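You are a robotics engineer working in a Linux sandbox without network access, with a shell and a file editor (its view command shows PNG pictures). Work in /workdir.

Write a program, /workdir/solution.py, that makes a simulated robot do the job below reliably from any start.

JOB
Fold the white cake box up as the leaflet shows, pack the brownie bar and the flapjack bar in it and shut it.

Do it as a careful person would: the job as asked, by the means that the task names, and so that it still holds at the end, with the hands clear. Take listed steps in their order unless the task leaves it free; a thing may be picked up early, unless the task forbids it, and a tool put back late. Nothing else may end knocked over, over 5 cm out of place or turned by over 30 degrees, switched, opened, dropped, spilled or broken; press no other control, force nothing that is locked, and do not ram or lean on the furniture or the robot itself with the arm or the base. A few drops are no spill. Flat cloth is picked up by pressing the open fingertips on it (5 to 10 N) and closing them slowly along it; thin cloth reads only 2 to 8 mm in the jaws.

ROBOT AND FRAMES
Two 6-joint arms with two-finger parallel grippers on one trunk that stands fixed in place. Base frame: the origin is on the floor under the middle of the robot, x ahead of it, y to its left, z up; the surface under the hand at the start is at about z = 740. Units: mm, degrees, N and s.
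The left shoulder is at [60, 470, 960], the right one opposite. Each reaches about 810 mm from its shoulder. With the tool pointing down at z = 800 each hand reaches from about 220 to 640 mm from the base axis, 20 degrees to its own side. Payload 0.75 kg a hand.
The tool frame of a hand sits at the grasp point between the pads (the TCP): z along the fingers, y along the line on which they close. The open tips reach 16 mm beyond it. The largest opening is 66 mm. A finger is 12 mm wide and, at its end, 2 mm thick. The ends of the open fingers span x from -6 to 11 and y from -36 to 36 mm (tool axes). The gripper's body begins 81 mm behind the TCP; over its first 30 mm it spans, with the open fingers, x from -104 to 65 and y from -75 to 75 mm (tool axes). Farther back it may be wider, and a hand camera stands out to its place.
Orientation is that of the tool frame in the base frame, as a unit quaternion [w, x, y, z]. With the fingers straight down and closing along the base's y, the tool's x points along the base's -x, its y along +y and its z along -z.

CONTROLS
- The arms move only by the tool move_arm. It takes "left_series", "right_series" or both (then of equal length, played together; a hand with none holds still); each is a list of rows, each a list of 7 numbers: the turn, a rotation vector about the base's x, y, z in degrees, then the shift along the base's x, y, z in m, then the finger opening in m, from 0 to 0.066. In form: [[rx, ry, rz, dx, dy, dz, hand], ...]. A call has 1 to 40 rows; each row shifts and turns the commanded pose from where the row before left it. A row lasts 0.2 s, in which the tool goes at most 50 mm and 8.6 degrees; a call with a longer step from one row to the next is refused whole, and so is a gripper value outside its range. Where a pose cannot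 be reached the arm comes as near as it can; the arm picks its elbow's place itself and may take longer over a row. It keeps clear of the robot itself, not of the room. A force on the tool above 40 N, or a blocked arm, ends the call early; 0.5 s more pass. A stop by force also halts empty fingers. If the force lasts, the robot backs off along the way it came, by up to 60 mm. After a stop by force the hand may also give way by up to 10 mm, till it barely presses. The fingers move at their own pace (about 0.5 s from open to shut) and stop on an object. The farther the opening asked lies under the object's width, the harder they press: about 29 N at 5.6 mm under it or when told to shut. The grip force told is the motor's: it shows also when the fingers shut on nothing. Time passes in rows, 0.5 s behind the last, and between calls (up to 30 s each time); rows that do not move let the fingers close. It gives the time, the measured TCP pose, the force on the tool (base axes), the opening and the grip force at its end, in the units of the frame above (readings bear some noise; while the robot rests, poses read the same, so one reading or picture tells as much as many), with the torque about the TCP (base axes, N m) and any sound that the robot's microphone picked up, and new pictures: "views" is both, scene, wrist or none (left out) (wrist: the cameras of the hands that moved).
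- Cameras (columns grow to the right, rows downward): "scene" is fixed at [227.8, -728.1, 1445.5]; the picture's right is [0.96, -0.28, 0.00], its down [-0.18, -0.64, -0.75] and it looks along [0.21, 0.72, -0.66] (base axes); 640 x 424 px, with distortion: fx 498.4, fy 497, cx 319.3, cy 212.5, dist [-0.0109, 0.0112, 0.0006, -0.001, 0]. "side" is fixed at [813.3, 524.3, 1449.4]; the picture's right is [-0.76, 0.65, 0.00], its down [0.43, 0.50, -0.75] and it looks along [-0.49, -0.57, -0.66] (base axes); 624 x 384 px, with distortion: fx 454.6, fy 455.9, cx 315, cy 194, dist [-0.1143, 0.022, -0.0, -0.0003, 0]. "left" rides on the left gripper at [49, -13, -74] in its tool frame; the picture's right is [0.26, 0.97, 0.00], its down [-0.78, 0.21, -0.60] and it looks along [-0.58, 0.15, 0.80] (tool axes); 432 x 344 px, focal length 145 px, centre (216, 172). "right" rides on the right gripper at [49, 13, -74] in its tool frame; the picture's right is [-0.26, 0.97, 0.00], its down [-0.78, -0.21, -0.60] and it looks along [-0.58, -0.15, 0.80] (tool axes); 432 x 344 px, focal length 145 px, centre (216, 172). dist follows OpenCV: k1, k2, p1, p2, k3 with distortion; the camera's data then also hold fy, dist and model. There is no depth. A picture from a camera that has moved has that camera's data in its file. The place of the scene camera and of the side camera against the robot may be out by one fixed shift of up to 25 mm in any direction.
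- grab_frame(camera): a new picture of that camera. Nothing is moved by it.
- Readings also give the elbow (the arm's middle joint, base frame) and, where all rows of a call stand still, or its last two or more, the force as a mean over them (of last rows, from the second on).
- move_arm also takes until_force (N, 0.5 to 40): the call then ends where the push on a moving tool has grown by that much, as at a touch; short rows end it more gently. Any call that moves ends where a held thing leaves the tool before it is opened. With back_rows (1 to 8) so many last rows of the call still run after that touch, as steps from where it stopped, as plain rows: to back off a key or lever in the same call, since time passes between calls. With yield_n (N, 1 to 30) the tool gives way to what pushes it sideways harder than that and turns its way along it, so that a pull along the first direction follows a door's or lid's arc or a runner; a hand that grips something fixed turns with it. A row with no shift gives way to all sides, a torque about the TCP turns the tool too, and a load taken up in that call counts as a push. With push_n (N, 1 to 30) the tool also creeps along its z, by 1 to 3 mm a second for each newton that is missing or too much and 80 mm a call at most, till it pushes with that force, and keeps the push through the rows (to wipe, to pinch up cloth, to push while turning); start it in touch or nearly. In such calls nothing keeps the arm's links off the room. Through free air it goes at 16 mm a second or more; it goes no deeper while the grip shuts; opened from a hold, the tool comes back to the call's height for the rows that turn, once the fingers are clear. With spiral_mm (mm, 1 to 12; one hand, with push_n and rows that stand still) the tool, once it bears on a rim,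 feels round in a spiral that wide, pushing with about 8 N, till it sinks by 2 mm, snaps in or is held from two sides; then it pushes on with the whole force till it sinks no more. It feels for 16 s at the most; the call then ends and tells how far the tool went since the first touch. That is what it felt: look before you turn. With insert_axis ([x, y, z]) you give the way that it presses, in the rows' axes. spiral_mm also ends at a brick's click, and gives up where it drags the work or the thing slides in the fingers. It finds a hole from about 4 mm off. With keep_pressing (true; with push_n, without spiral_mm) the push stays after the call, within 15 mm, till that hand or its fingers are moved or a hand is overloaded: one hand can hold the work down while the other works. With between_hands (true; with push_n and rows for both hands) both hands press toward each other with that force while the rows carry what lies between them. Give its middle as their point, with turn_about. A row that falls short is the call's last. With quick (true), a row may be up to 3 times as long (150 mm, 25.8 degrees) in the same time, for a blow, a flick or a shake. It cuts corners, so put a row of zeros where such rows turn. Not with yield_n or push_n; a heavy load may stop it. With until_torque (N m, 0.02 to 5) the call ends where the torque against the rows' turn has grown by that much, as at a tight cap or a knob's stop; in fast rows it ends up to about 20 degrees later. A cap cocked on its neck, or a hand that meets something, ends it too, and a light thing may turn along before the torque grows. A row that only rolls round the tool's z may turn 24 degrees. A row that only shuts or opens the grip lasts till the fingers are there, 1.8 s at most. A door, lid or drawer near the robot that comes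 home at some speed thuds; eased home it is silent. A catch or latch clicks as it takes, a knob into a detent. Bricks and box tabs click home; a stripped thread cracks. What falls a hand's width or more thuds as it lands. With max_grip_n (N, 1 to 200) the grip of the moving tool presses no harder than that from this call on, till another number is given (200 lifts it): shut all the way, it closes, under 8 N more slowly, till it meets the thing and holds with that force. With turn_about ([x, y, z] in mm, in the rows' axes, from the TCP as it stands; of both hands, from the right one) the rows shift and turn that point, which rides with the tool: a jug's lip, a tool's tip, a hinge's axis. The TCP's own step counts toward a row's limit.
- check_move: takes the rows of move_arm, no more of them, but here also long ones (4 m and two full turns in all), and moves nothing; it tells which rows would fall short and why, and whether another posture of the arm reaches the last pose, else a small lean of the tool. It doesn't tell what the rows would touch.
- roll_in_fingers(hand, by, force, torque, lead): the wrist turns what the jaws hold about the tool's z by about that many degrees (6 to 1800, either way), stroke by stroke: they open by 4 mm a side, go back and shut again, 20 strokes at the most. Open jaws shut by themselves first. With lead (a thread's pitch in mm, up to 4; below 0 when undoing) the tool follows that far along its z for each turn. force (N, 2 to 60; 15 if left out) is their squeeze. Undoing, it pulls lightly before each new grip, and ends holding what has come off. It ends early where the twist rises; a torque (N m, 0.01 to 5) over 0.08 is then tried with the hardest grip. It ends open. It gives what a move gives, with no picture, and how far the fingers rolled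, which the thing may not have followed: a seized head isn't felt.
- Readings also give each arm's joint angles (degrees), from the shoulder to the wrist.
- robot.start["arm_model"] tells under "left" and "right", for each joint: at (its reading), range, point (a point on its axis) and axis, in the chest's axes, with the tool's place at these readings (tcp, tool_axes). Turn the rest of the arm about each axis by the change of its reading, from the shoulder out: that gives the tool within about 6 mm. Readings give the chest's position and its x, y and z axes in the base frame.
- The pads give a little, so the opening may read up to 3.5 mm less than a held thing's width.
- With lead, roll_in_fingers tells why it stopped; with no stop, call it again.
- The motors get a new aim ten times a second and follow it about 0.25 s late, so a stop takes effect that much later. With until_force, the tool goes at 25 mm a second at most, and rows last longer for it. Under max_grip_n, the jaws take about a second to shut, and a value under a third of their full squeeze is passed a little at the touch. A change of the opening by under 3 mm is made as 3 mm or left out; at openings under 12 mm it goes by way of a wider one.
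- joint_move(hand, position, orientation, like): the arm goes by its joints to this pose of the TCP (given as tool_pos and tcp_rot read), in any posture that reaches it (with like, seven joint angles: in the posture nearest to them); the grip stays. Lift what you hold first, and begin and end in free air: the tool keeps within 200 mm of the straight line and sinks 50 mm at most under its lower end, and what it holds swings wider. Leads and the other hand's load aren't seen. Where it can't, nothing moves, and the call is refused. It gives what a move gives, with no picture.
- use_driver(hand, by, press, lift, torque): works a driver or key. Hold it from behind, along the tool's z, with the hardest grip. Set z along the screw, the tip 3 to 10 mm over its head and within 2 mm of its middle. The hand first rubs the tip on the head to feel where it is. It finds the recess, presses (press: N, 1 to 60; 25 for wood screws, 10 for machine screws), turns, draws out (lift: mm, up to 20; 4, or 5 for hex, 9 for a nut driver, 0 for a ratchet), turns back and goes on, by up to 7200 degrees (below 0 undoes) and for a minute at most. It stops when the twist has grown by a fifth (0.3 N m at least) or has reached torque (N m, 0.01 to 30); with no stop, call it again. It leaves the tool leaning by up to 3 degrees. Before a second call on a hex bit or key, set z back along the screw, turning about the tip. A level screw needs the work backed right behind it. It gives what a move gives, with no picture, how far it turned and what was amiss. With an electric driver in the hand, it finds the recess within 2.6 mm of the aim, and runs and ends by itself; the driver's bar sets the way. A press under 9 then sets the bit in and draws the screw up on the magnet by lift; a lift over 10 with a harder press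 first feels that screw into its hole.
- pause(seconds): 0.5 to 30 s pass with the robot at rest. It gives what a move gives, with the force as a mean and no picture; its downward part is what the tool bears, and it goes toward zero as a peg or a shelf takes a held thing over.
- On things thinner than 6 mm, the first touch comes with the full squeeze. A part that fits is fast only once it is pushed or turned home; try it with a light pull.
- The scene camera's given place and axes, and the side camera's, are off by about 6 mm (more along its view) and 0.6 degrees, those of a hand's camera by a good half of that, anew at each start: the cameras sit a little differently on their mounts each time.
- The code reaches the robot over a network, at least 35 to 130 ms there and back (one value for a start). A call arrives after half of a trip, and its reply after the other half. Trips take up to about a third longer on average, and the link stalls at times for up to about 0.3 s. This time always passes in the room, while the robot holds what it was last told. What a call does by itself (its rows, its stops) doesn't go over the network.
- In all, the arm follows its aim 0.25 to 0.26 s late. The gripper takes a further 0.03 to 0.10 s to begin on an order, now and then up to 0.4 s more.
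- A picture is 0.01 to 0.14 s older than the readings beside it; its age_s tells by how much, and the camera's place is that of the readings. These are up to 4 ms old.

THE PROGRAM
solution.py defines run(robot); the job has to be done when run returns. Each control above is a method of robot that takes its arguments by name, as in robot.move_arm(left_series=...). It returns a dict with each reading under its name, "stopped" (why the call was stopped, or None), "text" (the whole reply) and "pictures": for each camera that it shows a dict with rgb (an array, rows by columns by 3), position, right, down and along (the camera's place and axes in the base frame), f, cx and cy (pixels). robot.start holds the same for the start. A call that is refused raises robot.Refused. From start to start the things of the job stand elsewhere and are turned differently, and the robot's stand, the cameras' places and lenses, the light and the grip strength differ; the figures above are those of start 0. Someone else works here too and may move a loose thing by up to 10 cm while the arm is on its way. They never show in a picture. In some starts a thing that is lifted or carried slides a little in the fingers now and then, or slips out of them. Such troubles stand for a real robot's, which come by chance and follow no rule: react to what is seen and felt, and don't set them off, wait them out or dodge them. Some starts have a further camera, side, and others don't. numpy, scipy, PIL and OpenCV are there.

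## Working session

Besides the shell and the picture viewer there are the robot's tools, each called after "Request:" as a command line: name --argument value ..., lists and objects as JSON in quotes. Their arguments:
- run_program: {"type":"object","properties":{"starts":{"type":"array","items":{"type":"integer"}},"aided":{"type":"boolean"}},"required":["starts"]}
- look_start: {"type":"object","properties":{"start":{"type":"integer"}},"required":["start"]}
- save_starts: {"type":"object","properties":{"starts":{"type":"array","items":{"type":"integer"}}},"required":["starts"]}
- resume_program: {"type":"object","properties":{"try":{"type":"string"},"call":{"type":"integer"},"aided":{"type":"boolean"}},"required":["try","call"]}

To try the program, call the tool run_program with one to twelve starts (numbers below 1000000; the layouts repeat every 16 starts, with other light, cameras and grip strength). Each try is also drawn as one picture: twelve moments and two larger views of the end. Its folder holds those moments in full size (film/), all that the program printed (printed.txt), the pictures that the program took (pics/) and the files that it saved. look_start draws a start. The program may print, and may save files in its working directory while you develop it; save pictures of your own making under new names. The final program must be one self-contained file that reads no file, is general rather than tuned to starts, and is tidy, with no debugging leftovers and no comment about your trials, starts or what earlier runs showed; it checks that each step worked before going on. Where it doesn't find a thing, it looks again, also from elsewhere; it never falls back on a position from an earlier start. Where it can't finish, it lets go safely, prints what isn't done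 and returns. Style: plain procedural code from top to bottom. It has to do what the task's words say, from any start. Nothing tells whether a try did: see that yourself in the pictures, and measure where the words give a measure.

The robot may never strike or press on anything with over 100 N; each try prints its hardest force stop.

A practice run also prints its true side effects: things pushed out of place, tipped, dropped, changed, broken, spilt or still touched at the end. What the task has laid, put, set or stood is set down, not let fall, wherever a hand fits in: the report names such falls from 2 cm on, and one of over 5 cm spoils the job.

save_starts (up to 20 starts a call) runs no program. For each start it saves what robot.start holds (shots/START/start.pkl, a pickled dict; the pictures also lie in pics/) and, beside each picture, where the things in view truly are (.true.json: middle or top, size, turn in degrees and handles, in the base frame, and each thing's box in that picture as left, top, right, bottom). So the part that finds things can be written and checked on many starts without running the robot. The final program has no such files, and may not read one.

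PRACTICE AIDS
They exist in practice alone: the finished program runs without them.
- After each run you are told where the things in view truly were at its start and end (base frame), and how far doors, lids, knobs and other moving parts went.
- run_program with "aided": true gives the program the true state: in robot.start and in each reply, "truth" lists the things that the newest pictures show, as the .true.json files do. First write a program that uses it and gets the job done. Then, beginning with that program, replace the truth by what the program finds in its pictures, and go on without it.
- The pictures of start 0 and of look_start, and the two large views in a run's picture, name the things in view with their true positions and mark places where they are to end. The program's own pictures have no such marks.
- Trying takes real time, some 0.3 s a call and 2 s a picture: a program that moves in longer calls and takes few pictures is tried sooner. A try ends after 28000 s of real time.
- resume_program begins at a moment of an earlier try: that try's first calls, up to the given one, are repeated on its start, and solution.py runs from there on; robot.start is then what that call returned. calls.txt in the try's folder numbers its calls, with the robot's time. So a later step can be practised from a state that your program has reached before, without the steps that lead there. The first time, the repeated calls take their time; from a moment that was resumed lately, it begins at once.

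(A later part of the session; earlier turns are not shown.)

```bash
cd /workdir; cat src/5run.py; cat dev2.py; cat exp_lift.py; cat s2.sh
```

```text
# ---------------------------------------------------------------- the job

ATTEMPTS = 9
# Each part of the job with its steps; a step looks first, acts, and returns whether it has worked.
JOB = [("finding the flat box", [(calibrate, SURVEY[::2]), (choose_places,)]),
       ("sliding it to where both hands reach it", [(bring_blank,), (calibrate, SURVEY), (move_on, "sides")]),
       ("raising its sides", [(step, ("side", side)) for step in (lift_flap, fold_flap) for side in (-1, 1)]),
       ("folding its ears in", [(fold_ear, 1, -1), (fold_ear, -1, -1), (move_on, "front"),
                                (fold_ear, 1, 1), (fold_ear, -1, 1)]),
       ("raising its front wall", [(lift_flap, "inner"), (lift_flap, "inner"), (raise_front,)]),
       ("locking its inner wall", [(roll_front,)]),
       ("raising its back wall", [(move_on, "lid"), (lift_flap, ("wing", -1)), (lift_flap, ("wing", 1)),
                                  (lift_flap, "flap"), (raise_back,)]),
       ("folding the lid's wings and flap", [(fold_flap, ("wing", -1)), (fold_flap, ("wing", 1)), (fold_flap, "flap"),
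                                             (stand_lid,)]),
       ("packing the brownie bar", [(pack, "brownie", 22)]),
       ("packing the flapjack bar", [(pack, "flapjack", -40)]),
       ("shutting the box", [(shut,)])]


def back_off():
    """Let go of whatever the fingers touch, and take both hands out of the way."""
    for _ in range(3):
        try:
            low = [hand for hand in HANDS if tip_of(hand)[2] < TABLE + 200]
            for hand in low:
                bear(hand, np.zeros(3))
                grip(hand, min(66, state[hand]["width"] + 15) if state[hand]["width"] > 2 else 0)
            if low:
                move(**{hand: drawn_back(hand) for hand in low}, step=12)
            rest(*HANDS)
            return
        except (Failed, state["robot"].Refused) as trouble:
            print("Backing off:", trouble)


def carry_out(step, *arguments):
    """Repeat a step till it has worked; back off whenever it is cut short, and put the box back if it was pushed away."""
    state["firmness"] = 1.0
    for state["attempt"] in range(ATTEMPTS):
        try:
            if state["part"]:
                place_box(12)
            if step(*arguments):
                return True
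        except (Failed, state["robot"].Refused) as trouble:
            print("Cut short:", trouble)
            back_off()
            if "sides" in state:
                find_box_again()
    return False


def run(robot):
    set_up(robot)
    for index, (_, steps) in enumerate(JOB):
        if not all(carry_out(*step) for step in steps):
            back_off()
            print("Not done: " + ", ".join(part for part, _ in JOB[index:]) + ".")
            return
    print("The box is folded, packed and shut.")


# ---------------------------------------------------------------- development harness
import pickle, time
np.set_printoptions(precision=1, suppress=True, linewidth=250)
OUT = open('out.txt', 'w'); LOG = []; NCALL = [0]; TRUTH = {}; KEEP = [True]; PEAK = [0, '']; G = globals()
def say(*a):
    OUT.write(' '.join(f'{x:.2f}' if isinstance(x, (float, np.floating)) else str(x) for x in a) + '\n'); OUT.flush()
def truth(r):
    t = r.get('truth', [])
    if isinstance(t, dict): t = t['things']
    return {a['name'].replace('white cake box ', '').replace('white cake ', ''): a for a in t}
SHORT = {'right side': 'RS', 'left side': 'LS', 'right front ear': 'RFE', 'left front ear': 'LFE', 'right back ear': 'RBE', 'left back ear': 'LBE', 'front wall': 'FW', 'wall top': 'WT', 'inner wall': 'IW', 'back wall': 'BW', 'lid': 'LID', 'right lid wing': 'RW', 'left lid wing': 'LW', 'lid flap': 'LF'}
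NAME = {'RS': ('side', -1), 'LS': ('side', 1), 'RFE': ('ear', -1, 1), 'LFE': ('ear', 1, 1), 'RBE': ('ear', -1, -1), 'LBE': ('ear', 1, -1), 'FW': 'front', 'WT': 'top', 'IW': 'inner', 'BW': 'back', 'LID': 'lid', 'RW': ('wing', -1), 'LW': ('wing', 1), 'LF': 'flap'}
BYNAME = {v: k for k, v in NAME.items()}; SHOWN = {}
def true_angles(): return {s: TRUTH[k]['now'] for k, s in SHORT.items() if k in TRUTH}
def changed():
    out = [(s, a) for s, a in true_angles().items() if abs(a - SHOWN.get(s, 0)) > 1.5]; SHOWN.update(out)
    return ' '.join(f'{s}={a:.0f}' for s, a in out)
def dbox():
    b = TRUTH.get('box')
    return f"dbox {np.r_[b['centre'][:2], (b['yaw'] + 360) % 360 - 180] - state.get('box', 0)}{' tilt %s' % b['tilt'] if b.get('tilt') else ''}" if b else ''
def where():
    import traceback
    return '>'.join(f'{f.name}:{f.lineno}' for f in traceback.extract_stack() if 'solution' in f.filename and f.lineno < HARNESS and f.name not in ('run', 'carry_out', 'send', 'move', '<genexpr>', '<module>'))
class Spy:
    def __init__(s, robot): s.robot = robot; s.start = s.last = s.arm = robot.start; s.Refused = robot.Refused
    def __getattr__(s, n):
        def f(**k):
            r = getattr(s.robot, n)(**k); NCALL[0] += 1
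            if 'left_wrist_force' in r:
                s.arm = r
                for h in HANDS:
                    F = np.linalg.norm(r[h + '_wrist_force'])
                    if F > PEAK[0]: PEAK[:] = F, h[0] + ' ' + where()
            if r.get('pictures'):
                TRUTH.update(truth(r))
                if KEEP[0]: LOG.append((NCALL[0], r, {h: state[h]['q'].copy() for h in HANDS}, state.get('box'), dict(state['folds']), where()))
            if r.get('stopped'): say('  STOP', NCALL[0], where(), r['stopped'][:95], *[np.round(r[h + '_wrist_force']) for h in HANDS])
            if r.get('heard'): say('  HEARD', NCALL[0], r['heard'], where())
            if 'short' in r.get('text', ''): say('  TEXT', NCALL[0], [l[:160] for l in r['text'].split('\n') if 'short' in l])
            s.last = r
            if HOOK[0] and n == 'move_arm': HOOK[0](r)
            return r
        return f
HOOK = [None]
def tell(tag, *hands, pic=False):
    if pic: state['robot'].grab_frame(camera='scene')
    B = place_of(state['box'])[1]; r = state['robot'].arm
    say(f"  #{NCALL[0]} {tag}", *[f"{h[0].upper()} tip={from_base(state['box'], tip_of(h))} miss={B.T @ miss_of(h)} F={(B.T @ r[h + '_wrist_force']).round()} w={state[h]['width']:.0f} g={r[h + '_grip_force']:.1f}" for h in hands], *([dbox(), changed()] if pic else []))
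def trace(*names, pic=True, views=None):
    """Log the hands after each move that is made inside these functions."""
    plain = G['move']
    def move(*a, **k):
        w = where(); on = any(n + ':' in w for n in names) and not any(n + ':' in w for n in ('travel', 'rest', 'settle'))
        if on and views and 'views' not in k: k['views'] = views
        r = plain(*a, **k)
        if on: tell(w.split('>')[-1], *[h for h in HANDS if k.get(h) is not None], pic=pic)
        return r
    G['move'] = move
def wrap(name, after):
    plain = G[name]
    def f(*a, **k):
        r = plain(*a, **k); after(r, *a, **k); return r
    f.__name__ = name; G[name] = f
SHARE = [0]
wrap('cover_of', lambda r, v, poses: SHARE.append(r[1][0] / (r[0][0] + r[1][0] + 0.02)) if len(poses) == 1 else None)
wrap('locate_box', lambda r, *c: say(f'  #{NCALL[0]} located', state['box'], dbox(), f'bare {SHARE[-1]:.3f}', *[f"{BYNAME[n]} {state['folds'][n]:.0f}/{true_angles().get(BYNAME[n], -99):.0f}" for n in c], '|', changed()))
wrap('read_ear', lambda r, v, n: say(f'  #{NCALL[0]} ear {BYNAME[n]} {r}/{true_angles().get(BYNAME[n], -99):.0f}'))
def _bar(r, views, name, *a):
    t = TRUTH.get(name + ' bar'); say(f'  #{NCALL[0]} bar', name, r[0], r[1], 'true', *([t['centre'], t['yaw'] % 180, t.get('tilt')] if t else []))
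wrap('search_bar', _bar)
wrap('plan_carry', lambda r, *a: say('  plan', r))
wrap('grip', lambda r, h, o, *f: say(f'  #{NCALL[0]} grip', where().split('>')[-1], r, state['robot'].arm[h + '_grip_force']) if o == 0 else None)
wrap('search_box', lambda r, *a: say('  SEARCH', state['box'], '->', r))
def print(*a): say('  PRINT', *[str(x)[:110] for x in a])
def save(name): pickle.dump((NCALL[0], {k: v for k, v in state.items() if k != 'robot'}), open(f'cp_{name}.pkl', 'wb'))
def label(step): return step[0].__name__ + ''.join(' ' + BYNAME.get(a, str(a)) for a in step[1:] if not isinstance(a, list))
def go(robot, checkpoint=None, last=99, first=None):
    robot = Spy(robot); start = 0
    if checkpoint:
        NCALL[0], d = pickle.load(open('/workdir/runs/%s/cp_%s.pkl' % checkpoint, 'rb')); state.update({'rolled': False, 'part': None, 'misses': [], **d}); state['robot'] = robot; [state[h]['range'].__setitem__((2, 0), 0.35) for h in HANDS]; start = checkpoint[1] + 1
    else: set_up(robot)
    steps = [s for _, part in JOB for s in part]
    try:
        for i, step in list(enumerate(steps))[start if first is None else first:last + 1]:
            def logged(*a, f=G[step[0].__name__]):
                if state['attempt']: say('  RETRY', label(step), state['attempt'])
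                return f(*a)
            PEAK[0] = 0; t = time.process_time(); ok = carry_out(logged, *step[1:]); robot.grab_frame(camera='scene'); save(i)
            say('STEP', i, label(step), 'ok' if ok else 'FAILED', f"call {NCALL[0]} t={robot.arm['t']:.0f} cpu={time.process_time() - t:.0f} peak {PEAK[0]:.0f} {PEAK[1]} |", changed(), *([state[p] for p in WORK] if i == 1 else []))
            if not ok: back_off(); break
    finally:
        say('END', ' '.join(f'{s}={a:.0f}' for s, a in true_angles().items()), *[from_base((*TRUTH['box']['centre'][:2], TRUTH['box']['yaw'] + 180), np.array(TRUTH[b + ' bar']['centre'], float)).round() for b in BARS if b + ' bar' in TRUTH])
        save('end'); pickle.dump(LOG, open('log.pkl', 'wb'))
def trial(name, level, variant):
    (hinge, length), outward, shift = FLAPS[name], PANELS[name][1], np.zeros(3)
    hand, pin = ("left", 4.5) if name == "inner" else ("right", 6.0)
    y, wide = ALONG_Y if outward[1] else -ALONG_X, length + pin + 5
    def fingers(tipped, height, opening, press=0.0, width=None, side=0.0):
        z = DOWN + np.tan(np.radians(tipped - level)) * outward
        p, R, _ = at([*hinge, height] - pin * outward, z, y, width or opening, -np.sign(outward @ y))
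        return p + shift, R, opening, press * DOWN - side * place_of(state["box"])[1] @ outward
    def pinch(tipped, press=20, side=0.0):
        return fingers(tipped, 2, length + pin - 14, press + 12 * (outward[0] > 0), length + pin * np.cos(np.radians(tipped)), side)
    def tips():
        c = from_base(state['box'], tip_of(hand)) @ outward - np.array([*hinge, 0]) @ outward
        return f"{c - state[hand]['width'] / 2:.0f}/{c + state[hand]['width'] / 2 - length:.0f}/{state['robot'].arm[hand + '_grip_force']:.0f}"
    move(**{hand: fingers(0, 25, wide)}, max_grip_n=200)
    locate_box()
    move(**{hand: fingers(0, 14, wide)})
    first = 8 if variant in 'CDE' else 20
    for _ in range(4):
        settle(hand)
        move(**{hand: [fingers(0, 2, wide), fingers(0, 2, wide, first)]}, step=4, free=False)
        off = (miss_of(hand) + shift) * [1, 1, 0]
        if abs(off @ place_of(state["box"])[1] @ outward) < 2:
            break
        shift -= 0.8 * off
        move(**{hand: [fingers(0, 3, wide), fingers(0, 14, wide)]}, step=4, free=False)
    log = tips()
    if variant in 'CDE':
        w0 = length + pin - 1
        move(**{hand: [fingers(0, 2, w0, 8, side=6)] * 3 + [fingers(0, 2, w0, 8), fingers(0, 2, w0, 20)]}, free=False)
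        log += ' ' + tips()
    start = 0
    if variant == 'E':
        start = 1
        move(**{hand: [fingers(1, 2, w0, 20)] * 2}, free=False)
    move(**{hand: [pinch(start)] * 5}, free=False, max_grip_n=6 if variant in 'DF' else 9)
    log += ' ' + tips()
    arc = [3, 7] if variant == 'A' else [a for a in (0.3, 0.6, 0.9, 1.2, 1.5, 1.8, 2.2, 2.6, 3, 4, 5.5, 7) if a > start]
    arc = arc + [7] * 2
    g = move(**{hand: [pinch(a) for a in arc]}, free=False)[hand + "_grip_force"]
    log += ' ' + tips(); g = g * (state[hand]['width'] > length - 1)
    move(**{hand: [fingers(7, 3, wide, 4), fingers(7, 10, wide)]}, step=8, free=False, max_grip_n=200)
    return g > 2.5, log
def experiment(robot, cp, name, variants, levels):
    robot = Spy(robot); KEEP[0] = False
    NCALL[0], d = pickle.load(open('/workdir/runs/%s/cp_%s.pkl' % cp, 'rb')); state.update({'misses': [], **d}); state['robot'] = robot; state['attempt'] = 0
    hand = 'left' if name == 'inner' else 'right'
    def ready():
        place_box(12)
        (hinge, length), outward = FLAPS[name], PANELS[name][1]
        travel(hand, at([*hinge, 40] + 22 * outward, DOWN, ALONG_Y if outward[1] else -ALONG_X, 60), 70)
    if hand == 'right': rest('left')
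    ready()
    for level in levels:
        for v in variants:
            state['firmness'] = 1.0
            try:
                if not lies_at(state[state['part']], 25, 8): ready()
                ok, log = trial(name, level, v); say('TRIAL', v, level, 'OK' if ok else '--', log, f"{true_angles().get(BYNAME[name], -99):.0f}")
            except Failed as e:
                say('TRIAL', v, level, 'STOP'); back_off(); find_box_again(); ready()
#!/bin/bash
# compact summary of a run call: s2.sh [NNN]
n=${1:-$(ls -d /workdir/runs/* | tail -1 | xargs basename | cut -c1-3)}
for d in /workdir/runs/${n}_*; do echo "== $(basename $d) $(grep STEP $d/out.txt | tail -1 | cut -d' ' -f2-8)"
grep -E 'STOP|RETRY|FAILED|PRINT|SEARCH|TEXT|END|HEARD' $d/out.txt | grep -v 'HEARD.*click' | grep -v 'PRINT.*stopped in' | sed -E 's/stopped in //; s/the force on the tool passed its limit//; s/\(the read[^[]*//; s/^ +//' | cut -c1-150; grep -A8 Traceback $d/printed.txt | tail -4; done
```

```bash
cd /workdir; cat src/2vis.py
```

```text
# ---------------------------------------------------------------- the blank

# Box frame: origin under the middle of the floor, Y toward the front wall, X across, Z up.
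CARD = 3.0
BASE = (0.0, 0.0, 0.0)                      # the pose (x, y, yaw) whose frame is the base's, lifted to the table
BAR = np.array([46.0, 100.0, 18.0])
BAR_OUTLINE = np.array([(-23, -50, 0), (23, -50, 0), (23, 50, 0), (-23, 50, 0)], float)
BAR_END = np.array([(-23, 19), (23, 19), (23, 50), (-23, 50)], float)


def panels():
    """Each panel of the flat blank: its parent, the direction away from its hinge, and its corners from the hinge round."""
    def whole(*half):
        return list(half) + [(-x, y) for x, y in half[::-1]]

    table = {"floor": (None, (0, 0), whole((81.5, -86.7), (81.5, 86.7))),
             "front": ("floor", (0, 1), whole((83.3, 86.7), (83.3, 139.7))),
             "top": ("front", (0, 1), whole((83.3, 139.7), (83.3, 146.3))),
             "inner": ("top", (0, 1), whole((79.2, 146.3), (76.1, 198.8), (62, 198.8), (62, 201.7),
                                            (28, 201.7), (28, 198.8))),
             "back": ("floor", (0, -1), whole((81.8, -86.7), (81.8, -139.7))),
             "lid": ("back", (0, -1), whole((77.1, -139.7), (77.1, -303))),
             "flap": ("lid", (0, -1), whole((72.7, -303), (60.7, -347.9)))}
    ear = np.array([(83, 83.2), (83, 143.6), (123, 143.6), (133.1, 123.5), (133.1, 83.2)])
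    wing = np.array([(77.1, -145.5), (91.7, -150.7), (106.6, -166.6), (122.4, -195.2), (122.4, -278.9), (77.1, -296.6)])
    for side in (-1, 1):
        table["side", side] = "floor", (side, 0), np.array([(81.5, -84), (135, -84), (135, 84), (81.5, 84)]) * [side, 1]
        table["wing", side] = "lid", (side, 0), wing * [side, 1]
        for end in (-1, 1):
            table["ear", side, end] = ("side", side), (0, end), ear * [side, end]
    return {name: (parent, np.array([*outward, 0.0]), np.c_[corners, np.full(len(corners), CARD / 2)])
            for name, (parent, outward, corners) in table.items()}


def border(corners, spacing=6.0):
    """Points round a panel, with the border's direction at each."""
    points, along = [], []
    for a, b in zip(corners, np.roll(corners, -1, 0)):
        length = np.linalg.norm(b - a)
        if length > 10:
            for t in np.linspace(2.5 / length, 1 - 2.5 / length, max(2, int(length / spacing))):
                points.append(a + t * (b - a))
                along.append((b - a) / length)
    return np.array(points), np.array(along)


PANELS = panels()
BORDERS = {name: border(corners) for name, (_, _, corners) in PANELS.items()}


def place_of(pose):
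    """Origin and axes of something that lies on the table at (x, y, yaw in degrees)."""
    return np.array([pose[0], pose[1], TABLE]), turn([0, 0, np.radians(pose[2])])


def to_base(pose, points):
    origin, axes = place_of(pose)
    return origin + np.asarray(points, float) @ axes.T


def from_base(pose, points):
    origin, axes = place_of(pose)
    return (points - origin) @ axes


def folded(pose, folds):
    """Origin and axes that take each panel from the flat blank to its place, with the creases at these angles."""
    places = {"floor": place_of(pose)}
    for name, (parent, outward, corners) in PANELS.items():
        if parent:
            origin, axes = places[parent]
            bent = axes @ turn(np.array([outward[1], -outward[0], 0]) * np.radians(folds.get(name, 0)))
            places[name] = origin + (axes - bent) @ corners[0], bent
    return places


# ---------------------------------------------------------------- cameras

def sort_pixels(camera, rgb):
    """Masks of table, card and bars.  White is what the camera's pictures have mostly shown as their brightest part."""
    soft = cv2.GaussianBlur(rgb, (0, 0), 1.2)
    light, tint, blue = soft.mean(2), *np.moveaxis(np.diff(np.log(soft + 4)), 2, 0)
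    bright = light > np.percentile(light, 92)
    white = np.percentile(tint[bright], 30)
    whites = state[camera].setdefault("whites", [])
    whites.append((white, np.median(blue[bright & (np.abs(tint - white) < 0.05)])))
    tint, blue = (values - cast for values, cast in zip((tint, blue), np.median(whites, 0)))
    return {"table": (tint > 0.14) & (light > 25),
            "card": (np.abs(tint) < 0.08) & (light > 0.55 * np.percentile(light, 95)),
            "pale": (np.abs(tint) < 0.08) & (light > 0.36 * np.percentile(light, 95)),
            "brownie": (tint < -0.15) & (blue > -0.3) & (light > 20),
            "flapjack": (tint < -0.06) & (blue < -0.4)}


def views_in(reply):
    """The pictures of a reply, each with its camera's data and its pixels sorted by colour."""
    views = []
    for name, picture in (reply.get("pictures") or {}).items():
        view = {key: picture[key] for key in ("f", "fy", "cx", "cy", "dist") if key in picture}
        place = np.array(picture["position"], float)
        axes = Rotation.from_matrix(np.column_stack([picture["right"], picture["down"], picture["along"]])).as_matrix()
        if name in HANDS:
            arm = state[name]
            p, R = forward(arm, arm["q"])[:2]
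            place, axes = arm.setdefault("mount", (R.T @ (place - p), R.T @ axes))
            view["q"] = arm["q"].copy()
        else:
            state.setdefault(name, {"cal": np.zeros(6)})
        rgb = np.asarray(picture["rgb"], np.float32)
        view.update(name=name, place=place, axes=axes, rgb=rgb, red=cv2.GaussianBlur(rgb[..., 0], (0, 0), 0.6))
        view.update(sort_pixels(name, rgb))
        views.append(view)
    return views


def camera_pose(view, cal=None):
    cal = state[view["name"]]["cal"] if cal is None else cal
    p, R = true_pose(state[view["name"]], view["q"], cal) if "q" in view else (np.zeros(3), np.eye(3))
    return p + R @ (view["place"] + cal[-6:-3]), R @ turn(np.radians(cal[-3:])) @ view["axes"]


def project(view, points, pose=None):
    """Pixel (column, row) of each point; far outside the picture for points behind the camera."""
    place, axes = pose or camera_pose(view)
    local = (points - place) @ axes
    x, y = (local[..., :2] / np.maximum(local[..., 2:], 1e-3)).T
    if "dist" in view:
        k1, k2, p1, p2, k3 = view["dist"]
        r = np.minimum(x * x + y * y, 1.5)
        gain = 1 + k1 * r + k2 * r ** 2 + k3 * r ** 3
        x, y = x * gain + 2 * p1 * x * y + p2 * (r + 2 * x * x), y * gain + p1 * (r + 2 * y * y) + 2 * p2 * x * y
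    return np.array([view["f"] * x + view["cx"], view.get("fy", view["f"]) * y + view["cy"]]).T - 0.5


def sample(image, pixels, order=1):
    pixels = pixels.clip(-9, 3000)
    return map_coordinates(image, [pixels[..., 1], pixels[..., 0]], output=np.float32, order=order, cval=0)


def table_grid(middle, reach, cell):
    """Points on the table round (x, y), rows along x and columns along y."""
    x, y = np.meshgrid(*(np.arange(m - r, m + r, cell) for m, r in zip(middle, reach)), indexing="ij")
    return np.dstack([x, y, np.full(x.shape, TABLE)])


def best_match(seen, grid, shapes, margin, yaws):
    """Score and pose (x, y, yaw) at which `seen` is highest inside the shapes and lowest round them."""
    cell = grid[1, 0, 0] - grid[0, 0, 0]
    reach = int((np.linalg.norm(np.vstack(shapes), axis=1).max() + margin) / cell) + 1
    seen = np.pad(seen.astype(np.float32), reach)
    disc = cv2.getStructuringElement(cv2.MORPH_ELLIPSE, (2 * int(margin / cell) + 1,) * 2)
    best = (-np.inf, None)
    for yaw in yaws:
        inside = np.zeros((2 * reach + 1, 2 * reach + 1), np.uint8)
        for shape in shapes:
            corners = shape @ place_of((0, 0, yaw))[1][:2, :2].T / cell + reach
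            cv2.fillPoly(inside, [np.round(corners[:, ::-1] * 16).astype(np.int32)], 1, shift=4)
        around = cv2.dilate(inside, disc) - inside
        score = cv2.matchTemplate(seen, (inside / inside.sum() - around / around.sum()).astype(np.float32), cv2.TM_CCORR)
        spot = np.unravel_index(score.argmax(), score.shape)
        if score[spot] > best[0]:
            best = (score[spot], np.array([*grid[spot][:2], yaw]))
    return best


def search_bar(views, name, near=None, floor=0.0):
    """Score (1 at best) and pose of a bar's two coloured ends; its length lies along the pose's Y."""
    def match(grid, yaws):
        seen, count = 0.0, 0.0
        for view in views:
            low, high = (project(view, grid + [0, 0, floor + height]) for height in (1, BAR[2] - 1))
            colour = np.minimum(sample(view[name], low), sample(view[name], high))
            other = np.maximum(*(sample(view["table"] | view["card"], pixels) for pixels in (low, high)))
            weight = view["f"] / np.linalg.norm(grid - camera_pose(view)[0], axis=2)
            seen, count = seen + colour * weight, count + np.maximum(colour, other) * weight
        return best_match(seen / (count + 0.05), grid, [BAR_END, -BAR_END], 10, yaws)

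    middle, reach = ((450, 0), (330, 560)) if near is None else (near[:2], (150, 150))
    rough = match(table_grid(middle, reach, 4.0), range(0, 180, 10))[1]
    return match(table_grid(rough[:2], (75, 75), 1.0), rough[2] + np.arange(-10, 10.1, 1.0))


# ---------------------------------------------------------------- finding and measuring the box

def search_blank(views):
    """Score and rough pose of the flat blank: where its outline has card inside and table outside."""
    grid = table_grid((450, -100), (410, 700), 5.0)
    seen = sum(sample(view["card"] * 1.0 - view["table"], project(view, grid), 0) for view in views)
    shapes = [corners[:, :2] for _, _, corners in PANELS.values()]
    return best_match(np.clip(seen, -1.5, 1.5), grid, shapes, 25, range(-80, 81, 4))


def silhouette(view, places, camera):
    """The pixels that the box covers."""
    mask = np.zeros(view["red"].shape, np.uint8)
    for name, (origin, axes) in places.items():
        corners = PANELS[name][2]
        ring = np.linspace(corners, np.roll(corners, -1, 0), 8, axis=1).reshape(-1, 3) @ axes.T + origin
        pixels = project(view, ring, camera).clip(-4000, 4000)
        cv2.fillPoly(mask, [np.round(pixels * 16).astype(np.int32)], 1, shift=4)
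    return cv2.morphologyEx(mask, cv2.MORPH_CLOSE, np.ones((3, 3), np.uint8))


def find_edges(view, places, reach):
    """The points of the panels' outline that show as card against table within `reach` pixels, and where they show."""
    camera, edges = camera_pose(view), []
    covered = silhouette(view, places, camera)
    steps = np.arange(-reach - 4, reach + 4.01, 0.5)
    for name in PANELS:
        (origin, axes), (flat, along) = places[name], BORDERS[name]
        flat = flat + [0, 0, np.sign((camera[0] - origin) @ axes[:, 2] - CARD / 2)]
        pixels = project(view, origin + flat @ axes.T, camera)
        normal = (project(view, origin + (flat + along) @ axes.T, camera) - pixels)[:, ::-1] * [-1, 1]
        normal /= np.linalg.norm(normal, axis=1)[:, None] + 1e-9
        normal *= (sample(covered, pixels - 3.5 * normal, 0) - sample(covered, pixels + 3.5 * normal, 0))[:, None]
        line = pixels[:, None] + steps[None, :, None] * normal[:, None]
        red = sample(view["red"], line)
        fitting = sample(view["table"], line[:, 16:], 0) * sample(view["card"], line[:, :-16], 0)
        drop = (red[:, 7:-9] - red[:, 9:-7]) * fitting
        k = drop.argmax(1).clip(1, drop.shape[1] - 2)
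        a, b, c = (drop[np.arange(len(k)), k + i] for i in (-1, 0, 1))
        found = (b > 8) & (a > 0) & (c > 0) & (b >= a) & (b >= c)
        offset = steps[k + 8] + 0.5 * np.clip(0.5 * (a - c) / np.minimum(a - 2 * b + c, -1e-6), -1, 1)
        edges.append((name, flat[found], (pixels + offset[:, None] * normal)[found], normal[found]))
    return edges


def edge_errors(view, edges, places, cal):
    points = np.vstack([places[name][0] + flat @ places[name][1].T for name, flat, _, _ in edges])
    seen, normal = (np.vstack([edge[i] for edge in edges]) for i in (2, 3))
    return ((project(view, points, camera_pose(view, cal)) - seen) * normal).sum(1)


ARM_DOUBT = np.array([0.5, 0.5, 0.5, 2.5, 2.5, 2.5, 0.4, 0.4, 0.4, 5, 5, 3, 4, 4, 4, 0.7, 0.7, 0.7])
CAMERA_DOUBT = np.array([15, 15, 15, 0.7, 0.7, 0.7])


def fit_box(views, reaches, creases=(), calibrate=False):
    """Fit the box's pose and the angles of some creases, and if asked the errors of arms and cameras, to the pictures.

    Returns how many edge points of each picture agree with the fit."""
    def places_at(x):
        return folded(x[:3], {**state["folds"], **dict(zip(creases, x[3:]))})

    cameras = sorted({view["name"] for view in views}) if calibrate else []
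    shape = 3 + len(creases)
    sizes = np.cumsum([shape] + [len(state[camera]["cal"]) for camera in cameras])
    slots = {camera: np.arange(sizes[i], sizes[i + 1]) for i, camera in enumerate(cameras)}
    x = np.concatenate([state["box"], [state["folds"].get(name, 0) for name in creases]]
                       + [state[camera]["cal"] for camera in cameras])
    prior = np.concatenate([x[:shape], np.zeros(len(x) - shape)])
    doubt = np.concatenate([[30, 30, 10], [3] * len(creases)]
                           + [ARM_DOUBT if camera in HANDS else CAMERA_DOUBT for camera in cameras])
    for reach in reaches:
        scale = max(0.5, reach / 6)
        found = [find_edges(view, places_at(x), reach) for view in views]
        for _ in range(3):
            H, g, agreeing = np.diag(1.0 / doubt ** 2), (x - prior) / doubt ** 2, []
            trials = [places_at(y) for y in x[:shape] + 0.01 * np.eye(shape + 1, shape, -1)]
            for view, edges in zip(views, found):
                cal, slot = (x[slots[view["name"]]], slots[view["name"]]) if calibrate else (None, np.arange(0))
                errors = np.array([edge_errors(view, edges, places, cal) for places in trials]
                                  + [edge_errors(view, edges, trials[0], cal + step) for step in 0.01 * np.eye(len(slot))])
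                e, J, slot = errors[0], (errors[1:] - errors[0]).T / 0.01, np.r_[0:shape, slot]
                weight = 1 / (1 + (e / scale) ** 2) / max(1.0, scale) ** 2
                H[np.ix_(slot, slot)] += J.T @ (J * weight[:, None])
                g[slot] += J.T @ (e * weight)
                agreeing.append(int((np.abs(e) < 1.5).sum()))
            x = x - np.linalg.solve(H, g)
        state["box"] = x[:3]
        state["folds"].update(zip(creases, x[3:shape]))
        for camera in cameras:
            state[camera]["cal"] = x[slots[camera]]
    return np.array(agreeing)


def cover_of(views, poses):
    """For each pose of the box, as it is folded now, the shares of it that fall on card and on bare table."""
    points = []
    for name, (origin, axes) in folded(BASE, state["folds"]).items():
        rim = BORDERS[name][0][::3]
        inward = PANELS[name][2].mean(0) - rim
        points.append(origin + (rim + 6 * inward / np.linalg.norm(inward, axis=1)[:, None]) @ axes.T)
    points = np.vstack(points)
    placed = np.array([points @ place_of(pose)[1].T + [*pose[:2], 0] for pose in poses])
    pixels = [project(view, placed) for view in views]
    return [np.mean([sample(view[kind], spots, 0).mean(1) for view, spots in zip(views, pixels)], 0)
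            for kind in ("pale", "table")]


def search_box(views):
    """The pose, within a good hand's width of the last, at which the box covers the most card and the least table."""
    pose = state["box"]
    for steps in ((20, 20, 6), (4, 4, 1.2)):
        poses = pose + np.array(list(itertools.product(range(-7, 8), repeat=3))) * steps
        card, table = cover_of(views, poses)
        pose = poses[np.argmax(card - 5 * table)]
    return pose


def read_creases(views, creases):
    """Set a chain of creases to the angles at which their panels cover the most card and the least bare table."""
    moving = {creases[0]}
    for panel, (parent, _, _) in PANELS.items():
        if parent in moving:
            moving.add(panel)
    options = list(itertools.product(*(range(0, 121, 30 if name in ("top", "inner") else 6) for name in creases)))
    trials = [folded(state["box"], {**state["folds"], **dict(zip(creases, angles))}) for angles in options]
    scores = -3.0 * np.abs(np.array(options) - [state["folds"].get(name, 0) for name in creases]).sum(1)
    for view in views:
        camera = camera_pose(view)
        still = silhouette(view, {panel: trials[0][panel] for panel in PANELS if panel not in moving}, camera)
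        evidence = (view["pale"] * over_table(view, camera) - view["table"] * 1.0) * (1 - cv2.dilate(still, np.ones((5, 5))))
        origin, axes = trials[0][creases[0]]
        pixel = np.linalg.norm(origin + axes @ PANELS[creases[0]][2].mean(0) - camera[0]) / view["f"]
        scores += [pixel ** 2 * (evidence * silhouette(view, {panel: places[panel] for panel in moving}, camera)).sum()
                   for places in trials]
    state["folds"].update(zip(creases, options[scores.argmax()]))


def read_ear(view, name):
    """The angle at which an ear's top edge lies along a thin brown line, as the card's cut edges show; 0 if none does."""
    rgb = cv2.GaussianBlur(view["rgb"], (0, 0), 0.7)
    rgb /= np.median(rgb[view["card"]], 0) if view["card"].any() else 255
    brown = cv2.morphologyEx(np.maximum(rgb[..., 0] - rgb[..., 2], 0), cv2.MORPH_TOPHAT, np.ones((9, 9)))
    near = np.exp(-(cv2.distanceTransform((brown < 0.06).astype(np.uint8), cv2.DIST_L2, 3) / 3) ** 2)
    corners = PANELS[name][2]
    edge = np.vstack([np.linspace(corners[4], corners[3], 9)[2:], np.linspace(corners[3], corners[2], 5)[1:]])
    best = (0.45, 0)
    for angle in range(-45, 121, 5):
        origin, axes = folded(state["box"], {**state["folds"], name: angle})[name]
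        for shift in itertools.product(range(-6, 7, 2), range(-6, 7, 2), [0]):
            best = max(best, (sample(near, project(view, origin + shift + edge @ axes.T)).mean(), angle))
    return best[1]


# ---------------------------------------------------------------- the table

TABLE_GRID = table_grid((450, -50), (400, 750), 5.0)


def map_table(views, covered):
    """Keep how far each point is from the nearest one that isn't bare table; the covered outlines count as bare."""
    votes = sum(sample(view["table"] * 1.0 - view["pale"], project(view, TABLE_GRID), 0) for view in views)
    bare = (votes > 0).astype(np.uint8)
    for outline in covered:
        corners = np.round((outline[:, :2] - TABLE_GRID[0, 0, :2])[:, ::-1] / 5).astype(np.int32)
        cv2.polylines(cv2.fillPoly(bare, [corners], 1), [corners], True, 1, 5)
    bare = cv2.morphologyEx(cv2.morphologyEx(bare, cv2.MORPH_CLOSE, np.ones((5, 5))), cv2.MORPH_OPEN, np.ones((5, 5)))
    state["room"] = 5 * (cv2.distanceTransform(bare, cv2.DIST_L2, 5) - cv2.distanceTransform(1 - bare, cv2.DIST_L2, 5))


def room_at(points):
    """Distance from these points to the end of the bare table, below zero beyond it."""
    return sample(state["room"], (points[..., :2] - TABLE_GRID[0, 0, :2])[..., ::-1] / 5)


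def over_table(view, camera):
    """The pixels that would show bare table if the box were gone."""
    rows, columns = np.indices(view["red"].shape)
    rays = np.dstack([columns - view["cx"], rows - view["cy"], np.full(rows.shape, view["f"])]) @ camera[1].T
    return 1.0 * (room_at(camera[0] + rays * (TABLE - camera[0][2]) / np.minimum(rays[..., 2:], -1e-3)) > 15)
```

```bash
cd /workdir; cat src/3bars.py
```

```text
# ---------------------------------------------------------------- poses and looks

DOWN, ALONG_X, ALONG_Y = np.array([0, 0, -1.0]), np.array([1.0, 0, 0]), np.array([0, 1.0, 0])
BARS = ("brownie", "flapjack")
# Fingertips, finger direction and closing direction of the right hand's calibration poses.
SURVEY = [((330, -180, 90), (0.2, 0.8, -1), (0, 1, 0)), ((420, -220, 130), (-0.5, 0.7, -1), (1, 0, 0)),
          ((400, -80, 100), (0, 0, -1), (1, 0, 0)), ((330, 20, 90), (0.4, -0.2, -1), (1, 1, 0)),
          ((370, -160, 100), (-0.5, -0.5, -1), (-1, 0, 0)), ((420, -80, 160), (-0.5, 0.7, -1), (-1, -1, 0)),
          ((380, 20, 160), (0.6, 0.4, -1), (-1, -1, 0)), ((350, -190, 160), (0.6, -0.6, -1), (-1, -1, 0)),
          ((330, -280, 230), (0, 0.15, -1), (0, 1, 0))]
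# For each part of the work: the place of the box at which the arms reach best, the span of y in which they still
# reach, and the points of the box frame that need bare table under them (the card's corners, the hands' low parts).
FRONT_END = [(135, 144), (79, 202), (0, 215)]
LID_END = [(-135, -144), (-122, -279), (122, -279), (-61, -348), (61, -348)]
WORK = {"sides": ((390, -100), (-140, -70), FRONT_END + LID_END + [(170, -55), (175, -222), (165, -305)]),
        "front": ((390, -10), (-30, 20), FRONT_END + LID_END + [(175, 222)]),
        "lid": ((390, 100), (75, 120), LID_END + [(-55, 70), (55, 70), (160, -268), (0, -480)])}


def at(tip, z, y, opening=0.0, finger=0, on=None):
    """A waypoint with the fingertips (or the one on this side of the jaws) at a point of the box frame."""
    origin, axes = place_of(state["box"] if on is None else on)
    R = axes @ frame(z, np.asarray(y, float))
    return origin + axes @ tip - R @ (TIP + [0, finger * opening / 2, 0]), R, opening


def mirrored(hand, tip, z, y):
    """A pose given for the right hand, as it is for this hand."""
    flip = np.array([1, 1 if hand == "right" else -1, 1])
    return flip * tip, flip * z, flip * y * flip[1]


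def drawn_back(hand):
    """Waypoints that draw the fingers back the way they point."""
    p, R = state[hand]["goal"]
    return [(p + [0, 0, 8], R, None), (p + [0, 0, 30] - 60 * R[:, 2], R, None)]


def let_go(hand):
    """If the fingertips press on something, take the push off them and draw them back."""
    if state[hand]["push"].any():
        bear(hand, np.zeros(3))
        move(**{hand: drawn_back(hand)}, step=12)


def rest(*hands, **options):
    """Take hands up and aside, where their cameras overlook the table."""
    ways = {}
    for hand in hands:
        let_go(hand)
        up = raised(state[hand]["goal"], 130)
        ways[hand] = [up] + swing(hand, at(*mirrored(hand, (340, -340, 175), (0, 0.85, -1), ALONG_Y), 66, on=BASE), up)
    return move(**ways, step=35, degrees=8, **options)


def look():
    return [view for camera in ("scene", *HANDS)
            for view in views_in(take_readings(state["robot"].grab_frame(camera=camera)))]


def calibrate(poses):
    """Find the flat blank, the errors of the arms and cameras from pictures of it, and the bare table round it."""
    overview, views = views_in(rest(*HANDS, views="both")), []
    for hand in HANDS:
        for pose in poses:
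            way = swing(hand, at(*mirrored(hand, *pose), 66, on=(0, -30, 0)))
            views += views_in(move(**{hand: way}, step=35, degrees=8, views="wrist"))
        overview += views_in(rest(hand, views="wrist"))
    state["box"] = search_blank(overview + views)[1]
    fit_box(overview, (20, 14, 9, 5), calibrate=True)
    agreeing = fit_box(overview + views, (20, 14, 9, 5, 3, 3), calibrate=True)
    for hand in HANDS:
        state[hand]["goal"] = true_pose(state[hand], state[hand]["q"])
    bars = [search_bar(overview, name) for name in BARS]
    map_table(overview + views, [to_base(state["box"], corners) for _, _, corners in PANELS.values()]
              + [to_base(pose, BAR_OUTLINE) for score, pose in bars if score > 0.3])
    return np.sum(agreeing < 25) <= len(agreeing) // 5


def choose_places():
    """Settle where the box is to lie for each part of the work."""
    for part, (best, (low, high), points) in WORK.items():
        places = np.array(list(itertools.product(range(best[0], best[0] + 16, 5), range(low, high + 1, 5))))
        lacking = np.maximum(10 - room_at(places[:, None] + np.array(points)), 0)
        state[part] = np.array([*places[np.argmin((lacking ** 2).sum(1) + 0.1 * ((places - best) ** 2).sum(1))], 0.0])
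    return True


def locate_box(*creases):
    """Look where the box lies and how a chain of creases stands; returns the first one's angle."""
    views = look()
    if creases:
        read_creases(views, creases)
    fit_box(views, (14, 8, 4, 3), creases)
    card, table = cover_of(views, [state["box"]])
    if table / (card + table + 0.02) > 0.105 + 0.02 * state["attempt"]:
        raise Failed("the box isn't where it was")
    return state["folds"][creases[0]] if creases else None


def find_box_again():
    """Search for the box round its last place, and keep the pose that more of its edges agree with."""
    views, fits = look(), []
    for state["box"] in (state["box"], search_box(views)):
        fits.append((fit_box(views, (14, 8, 4, 3)).sum(), *state["box"]))
    state["box"] = np.array(max(fits)[1:])


def lies_at(pose, within, degrees):
    return np.all(np.abs(state["box"] - pose) < [within, within, degrees])


# ---------------------------------------------------------------- the bars

BAR_GRIP = 3.5      # N, well under what dents cake


def overlook(point):
    """A picture from the left hand, as nearly over this point as it reaches with ease."""
    shoulder = state["left"]["point"][1][:2]
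    tip = shoulder + (point[:2] - shoulder) * min(0.95, 560 / np.linalg.norm(point[:2] - shoulder))
    return views_in(travel("left", at((*tip, 130), (0.1, -0.15, -1), ALONG_Y, 66, on=BASE), 130, views="wrist"))


def find_bar(name, views):
    """Pose of a bar, from these pictures if they show it clearly, or else from over the likely places."""
    score, pose = search_bar(views, name)
    for point in (pose, state["box"], (350, 300), (550, 250), (500, 0)):
        if score > 0.55:
            break
        score, pose = max((score, pose), search_bar(overlook(np.array(point)), name), key=lambda match: match[0])
    if score < 0.4:
        raise Failed("the %s bar isn't seen" % name)
    return pose


def over_bar(pose, height, lean, opening=66):
    """Waypoint of a hand across a bar, with a lean across and along it."""
    return at((0, 0, height), (lean[0], -lean[1], -1), ALONG_X, opening, on=pose)


def plan_carry(pose, goals):
    """The hand, the way round and the lean with which a bar and one of the goals are reached."""
    for hand, across, along in itertools.product(HANDS, (0, 0.12, -0.12), (0, 0.3, 0.55, 0.85)):
        def rolls(places):
            found = [(place, [posture(hand, over_bar(place, height, (across, along))) for height in (5, 75)])
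                     for place in places]
            return [(abs(q[0][5] - 0.5), place) for place, q in found if all(a is not None and a[2] > 0.4 for a in q)]

        ends = [rolls([place + [0, 0, half] for place in places for half in (0, 180)]) for places in ([pose], goals)]
        if all(ends):
            return (hand, *(min(end, key=lambda option: option[0])[1] for end in ends), (across, along))
    return None


def holds_bar(hand):
    return 34 < state[hand]["width"] < 50


def set_down(hand, goal, lean, height, floor):
    """Carry the bar in the fingers to a pose at this height, and lower it onto what lies there."""
    up = raised(state[hand]["goal"], height)
    move(**{hand: [up] + [raised(step, height) for step in swing(hand, over_bar(goal, height, lean, 0), up)]}, step=20)
    settle(hand, within=2)
    if not holds_bar(hand):
        raise Failed("a bar slipped out of the fingers")
    move(**{hand: over_bar(goal, 4 + floor, lean, 0)}, step=6, free=False)


def carry_bar(name, pose, goals, floor=0.0, height=15.0):
    """Pick a bar up lightly and set it down at a goal.

    One that is out of reach is only drawn nearer, and nothing is done if it isn't found under the hand."""
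    for _ in range(4):
        plan = plan_carry(pose, goals)
        if plan is None:
            fetch_bar(pose)
            return
        hand, pose, goal, lean = plan
        hover = over_bar(pose, 36, lean)
        if np.linalg.norm(hover[0] - state[hand]["goal"][0]) > 40:
            rest(HANDS[hand == "left"])
            travel(hand, hover, 90)
        score, seen = search_bar(views_in(move(**{hand: swing(hand, hover)}, views="wrist")), name, pose)
        if score < 0.4:
            return
        seen[2] = pose[2] + (seen[2] - pose[2] + 90) % 180 - 90
        shift, pose = np.abs(seen - pose), seen
        if shift.max() < 8:
            break
    else:
        return
    move(**{hand: over_bar(pose, 28, lean)})
    settle(hand, within=2)
    move(**{hand: over_bar(pose, 5, lean)}, step=8)
    grip(hand, 0, BAR_GRIP)
    if holds_bar(hand):
        try:
            set_down(hand, goal, lean, height, floor)
        except Failed:
            if holds_bar(hand):
                set_down(hand, pose, lean, height, 0)
            raise
    grip(hand, 55 if floor else 66)
    move(**{hand: raised(state[hand]["goal"], 80)}, step=12)


def fetch_bar(pose):
    """Draw a bar that is too far off to be gripped toward the left arm, with the fingertips lightly on its near end."""
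    shoulder = np.array([*state["left"]["point"][1][:2], TABLE])
    spot = min((to_base(pose, (0, end, 0)) - shoulder for end in (-37, 37)), key=np.linalg.norm)
    away, far = unit(spot), np.linalg.norm(spot)

    def fingers(distance, height, press=0.0):
        z = DOWN + np.interp(distance, (560, 680, 720, 745), (0.3, 0.7, 1.0, 1.3)) * away
        return *at((*(shoulder + distance * away)[:2], height), z, np.cross(away, DOWN), on=BASE), press * DOWN

    rest("right")
    travel("left", fingers(far, 45), 110)
    move(left=fingers(far, 28))
    settle("left", within=2)
    pull = [fingers(far - way, BAR[2], min(4.0, 2.0 + 0.5 * state["attempt"])) for way in range(0, 91, 15)]
    move(left=[fingers(far, BAR[2])] + pull + [fingers(far - 90, 45)], step=5, free=False)


def hindrance(poses, other, margin):
    """For each pose of a bar, how far it reaches into the work's room, toward the other bar or off the bare table."""
    corners = np.array([to_base(pose, BAR_OUTLINE) for pose in poses])
    depth = 0
    for box, across, ahead in ((state["box"], 160, 225), (state["front"], 190, 285)):
        local = from_base(box, corners)
        depth = np.maximum(depth, np.minimum(across - np.abs(local[..., 0]), ahead - local[..., 1]).max(1) + margin)
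    if not margin:
        return depth
    crowding = np.maximum(115 - np.linalg.norm(poses[:, :2] - other[:2], axis=1), 0)
    return depth + 3 * crowding + 3 * np.maximum(15 - room_at(corners).min(1), 0)


def clear_bars():
    """Put the bars that lie where the box is worked on aside, and bring far ones within reach."""
    spots = np.array(list(itertools.product(range(280, 641, 15), range(60, 401, 15), (90, 60, 120, 30, 150))), float)
    spots = spots[np.abs(np.linalg.norm(spots[:, :2] - state["left"]["point"][1][:2], axis=1) - 450) < 170]
    for _ in range(6):
        views = views_in(rest(*HANDS, views="both"))
        bars = {name: find_bar(name, views) for name in BARS}
        for name, other in (BARS, BARS[::-1]):
            costs = hindrance(spots, bars[other], 12)
            best = np.argsort(costs + np.linalg.norm((spots - [450, 320, 90]) * [0.03, 0.03, 0.02], axis=1))[:3]
            if hindrance([bars[name]], bars[other], 0)[0] > costs[best].max() or not plan_carry(bars[name], spots[best]):
                carry_bar(name, bars[name], spots[best])
                break
        else:
            break
    rest(*HANDS)


# ---------------------------------------------------------------- sliding the flat blank

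def slide(goal, spots):
    """Press the shut fingers on spots of the card and slide it to a pose."""
    leans = {"left": (0.1, -0.45, -1), "right": (0, 0.1, -1)}

    def fingers(pose, height, force=(0, 0, 0)):
        return {hand: (*at((*to_base(pose, (*spot, 0))[:2], height), leans[hand], ALONG_Y, on=BASE), force)
                for hand, spot in spots.items()}

    start = state["box"].copy()
    for hand, pose in fingers(start, 30).items():
        travel(hand, pose)
    locate_box()
    start = state["box"].copy()
    move(**fingers(start, 12), step=8)
    move(**fingers(start, 2), step=5, free=False)
    # A short way is lost in the joints' give, so it is made longer by a detour.
    middle = (start + goal) / 2 + [0, 25 * (np.linalg.norm((goal - start)[:2]) < 40), 0]
    path = [fingers(start, 2, 14 * DOWN)]
    for a, b in ((start, middle), (middle, goal)):
        count = int(np.abs((b - a) / [12, 12, 3]).max()) + 2
        path += [fingers(pose, 2, 6 * unit([*(b - a)[:2], 0]) + 14 * DOWN) for pose in np.linspace(a, b, count)[1:]]
    move(**{hand: [poses[hand] for poses in path + [fingers(goal, 3), fingers(goal, 12)]] for hand in spots}, free=False)
    state["box"] = goal.copy()
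    move(**fingers(goal, 70), step=15)


def bring_blank():
    """Slide the flat blank to its first work place, with the bars out of its way."""
    clear_bars()
    locate_box()
    if not lies_at(state["sides"], 10, 3):
        box = state["box"]
        spots = [(0, y) for y in range(165, -286, -15) if to_base(box, (0, y, 0))[0] > min(285, box[0] - 1)]
        way, shoulder = np.linspace(box, state["sides"], 21), state["left"]["point"][1]
        beyond = np.array([np.linalg.norm((to_base(pose, (*spots[0], 0)) - shoulder)[:2]) - 645 for pose in way])
        if beyond[0] > 0:
            slide(box + [*unit((state["sides"] - box)[:2]) * (beyond[0] + 30), 0], {"right": (0, 0)})
        else:
            slide(way[beyond <= 0][-1], {"left": spots[0], "right": spots[-1]})
        rest(*HANDS)
        locate_box()
    return lies_at(state["sides"], 10 + state["attempt"], 3 + 0.4 * state["attempt"])
```

```bash
cd /workdir; ls runs | tail -15; for n in 090 091 092; do echo == $n; grep TRIAL runs/${n}_*/out.txt | cut -c1-100; done
```

```text
085_start43
086_start47
087_start47
088_start100
088_start101
088_start102
088_start103
088_start96
088_start97
088_start98
088_start99
089_start96
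090_start96
091_start96
092_start96
== 090
== 091
TRIAL A 1.60 -- -7/5/0 -6/-0/10 0
TRIAL B 1.60 -- -4/6/0 -4/-1/10 0
TRIAL C 1.60 -- -6/6/0 -7/-1/2 -7/-2/6 1
TRIAL D 1.60 -- -5/7/0 -7/-1/2 -6/-3/4 1
TRIAL E 1.60 -- -5/7/0 -6/-0/1 -6/-2/10 1
TRIAL A 2.40 -- -7/5/2 -6/0/7 0
TRIAL B 2.40 OK -6/5/0 -5/-0/6 0
TRIAL C 2.40 -- -7/5/1 -7/-1/3 -7/-1/8 1
TRIAL D 2.40 OK -6/5/0 -5/-0/1 -5/-1/7 1
TRIAL E 2.40 OK -4/7/0 -6/-1/2 -6/-3/7 2
TRIAL A 3.20 OK -5/6/0 -3/0/9 3
TRIAL B 3.20 OK -5/6/0 -3/1/9 3
TRIAL C 3.20 OK -7/4/0 -5/-0/2 -5/-0/8 4
TRIAL D 3.20 OK -6/5/0 -7/-1/2 -3/-1/4 5
TRIAL E 3.20 OK -6/5/0 -8/-3/0 -7/-3/8 5
TRIAL A 4.00 STOP
TRIAL B 4.00 OK -5/5/0 4/5/6 6
TRIAL C 4.00 STOP
TRIAL D 4.00 OK -5/7/1 2/7/2 3/7/7 6
TRIAL E 4.00 OK -6/5/0 -0/5/0 -0/-1/9 6
TRIAL A 4.80 OK -6/4/0 5/3/7 6
TRIAL B 4.80 OK -6/5/0 5/4/6 5
TRIAL C 4.80 STOP
TRIAL D 4.80 OK -6/4/0 -1/4/0 6/4/5 5
TRIAL E 4.80 STOP
TRIAL A 2.00 OK -6/5/0 -6/-1/9 7
TRIAL B 2.00 OK -6/5/0 -5/-1/9 7
TRIAL C 2.00 OK -6/5/0 -8/-2/3 -3/-1/7 7
TRIAL D 2.00 OK -6/5/0 -7/-1/2 -6/-2/7 8
TRIAL E 2.00 OK -6/5/0 -8/-3/3 -8/-3/8 8
TRIAL A 2.80 OK -6/4/0 -6/-1/9 8
TRIAL B 2.80 OK -6/4/0 -6/1/6 9
TRIAL C 2.80 OK -5/5/0 -8/-2/1 -8/-4/9 9
TRIAL D 2.80 OK -6/5/0 -7/-1/2 -7/-2/7 10
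TRIAL E 2.80 OK -6/5/0 -7/-1/2 -7/-2/7 10
TRIAL A 3.60 OK -5/5/0 1/5/7 10
TRIAL B 3.60 OK -6/5/0 1/5/6 10
TRIAL C 3.60 OK -7/4/0 -2/3/1 0/3/6 10
TRIAL D 3.60 OK -6/5/0 -2/4/3 -0/4/7 10
TRIAL E 3.60 OK -6/6/0 -3/2/0 -3/-2/10 10
== 092
TRIAL A 2.00 OK -7/4/1 -6/0/6 -7/0/6 0
TRIAL B 2.00 OK -7/5/2 -6/-0/9 -6/-0/9 1
TRIAL F 2.00 OK -7/4/0 -6/-0/6 -7/-1/6 0
TRIAL A 2.40 OK -6/5/1 -6/-1/9 -5/-1/8 1
TRIAL B 2.40 OK -5/5/0 -5/-1/8 -5/-1/7 1
TRIAL F 2.40 OK -5/6/0 -5/-0/5 -5/-1/4 1
TRIAL A 2.80 OK -5/7/0 -4/-1/7 -5/-2/7 1
TRIAL B 2.80 OK -6/5/0 -5/0/7 -5/0/6 1
TRIAL F 2.80 OK -5/5/0 -4/-1/4 -5/-1/7 1
TRIAL A 3.20 OK -5/5/0 -3/5/6 -3/1/9 1
TRIAL B 3.20 OK -5/5/0 -3/4/7 -3/1/9 1
TRIAL F 3.20 OK -5/6/0 -4/6/6 -4/0/7 1
TRIAL A 3.60 OK -5/6/0 0/5/6 1/1/6 1
TRIAL B 3.60 OK -5/6/0 -1/5/6 -1/1/6 0
TRIAL F 3.60 OK -5/6/0 -1/5/7 -1/0/7 1
TRIAL A 2.60 OK -6/5/0 -5/-0/7 -5/-1/6 1
TRIAL B 2.60 OK -6/4/0 -6/-0/9 -6/-0/8 1
TRIAL F 2.60 OK -6/6/0 -5/-1/5 -5/-1/4 1
TRIAL A 3.00 OK -6/5/0 -5/1/7 -4/1/9 1
TRIAL B 3.00 OK -6/5/0 -5/-0/9 -5/-0/8 1
TRIAL F 3.00 OK -6/5/0 -5/4/4 -5/0/6 1
TRIAL A 3.40 OK -6/4/0 -2/0/6 -2/-0/5 1
TRIAL B 3.40 OK -6/4/0 -2/1/6 -2/0/6 1
TRIAL F 3.40 OK -5/5/0 -2/5/5 -2/2/5 1
TRIAL A 4.00 -- -6/6/0 2/6/6 3/-6/0 1
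TRIAL B 4.00 -- -5/5/0 4/5/7 4/2/8 1
TRIAL F 4.00 OK -6/5/0 -1/4/7 -1/-1/6 0
```

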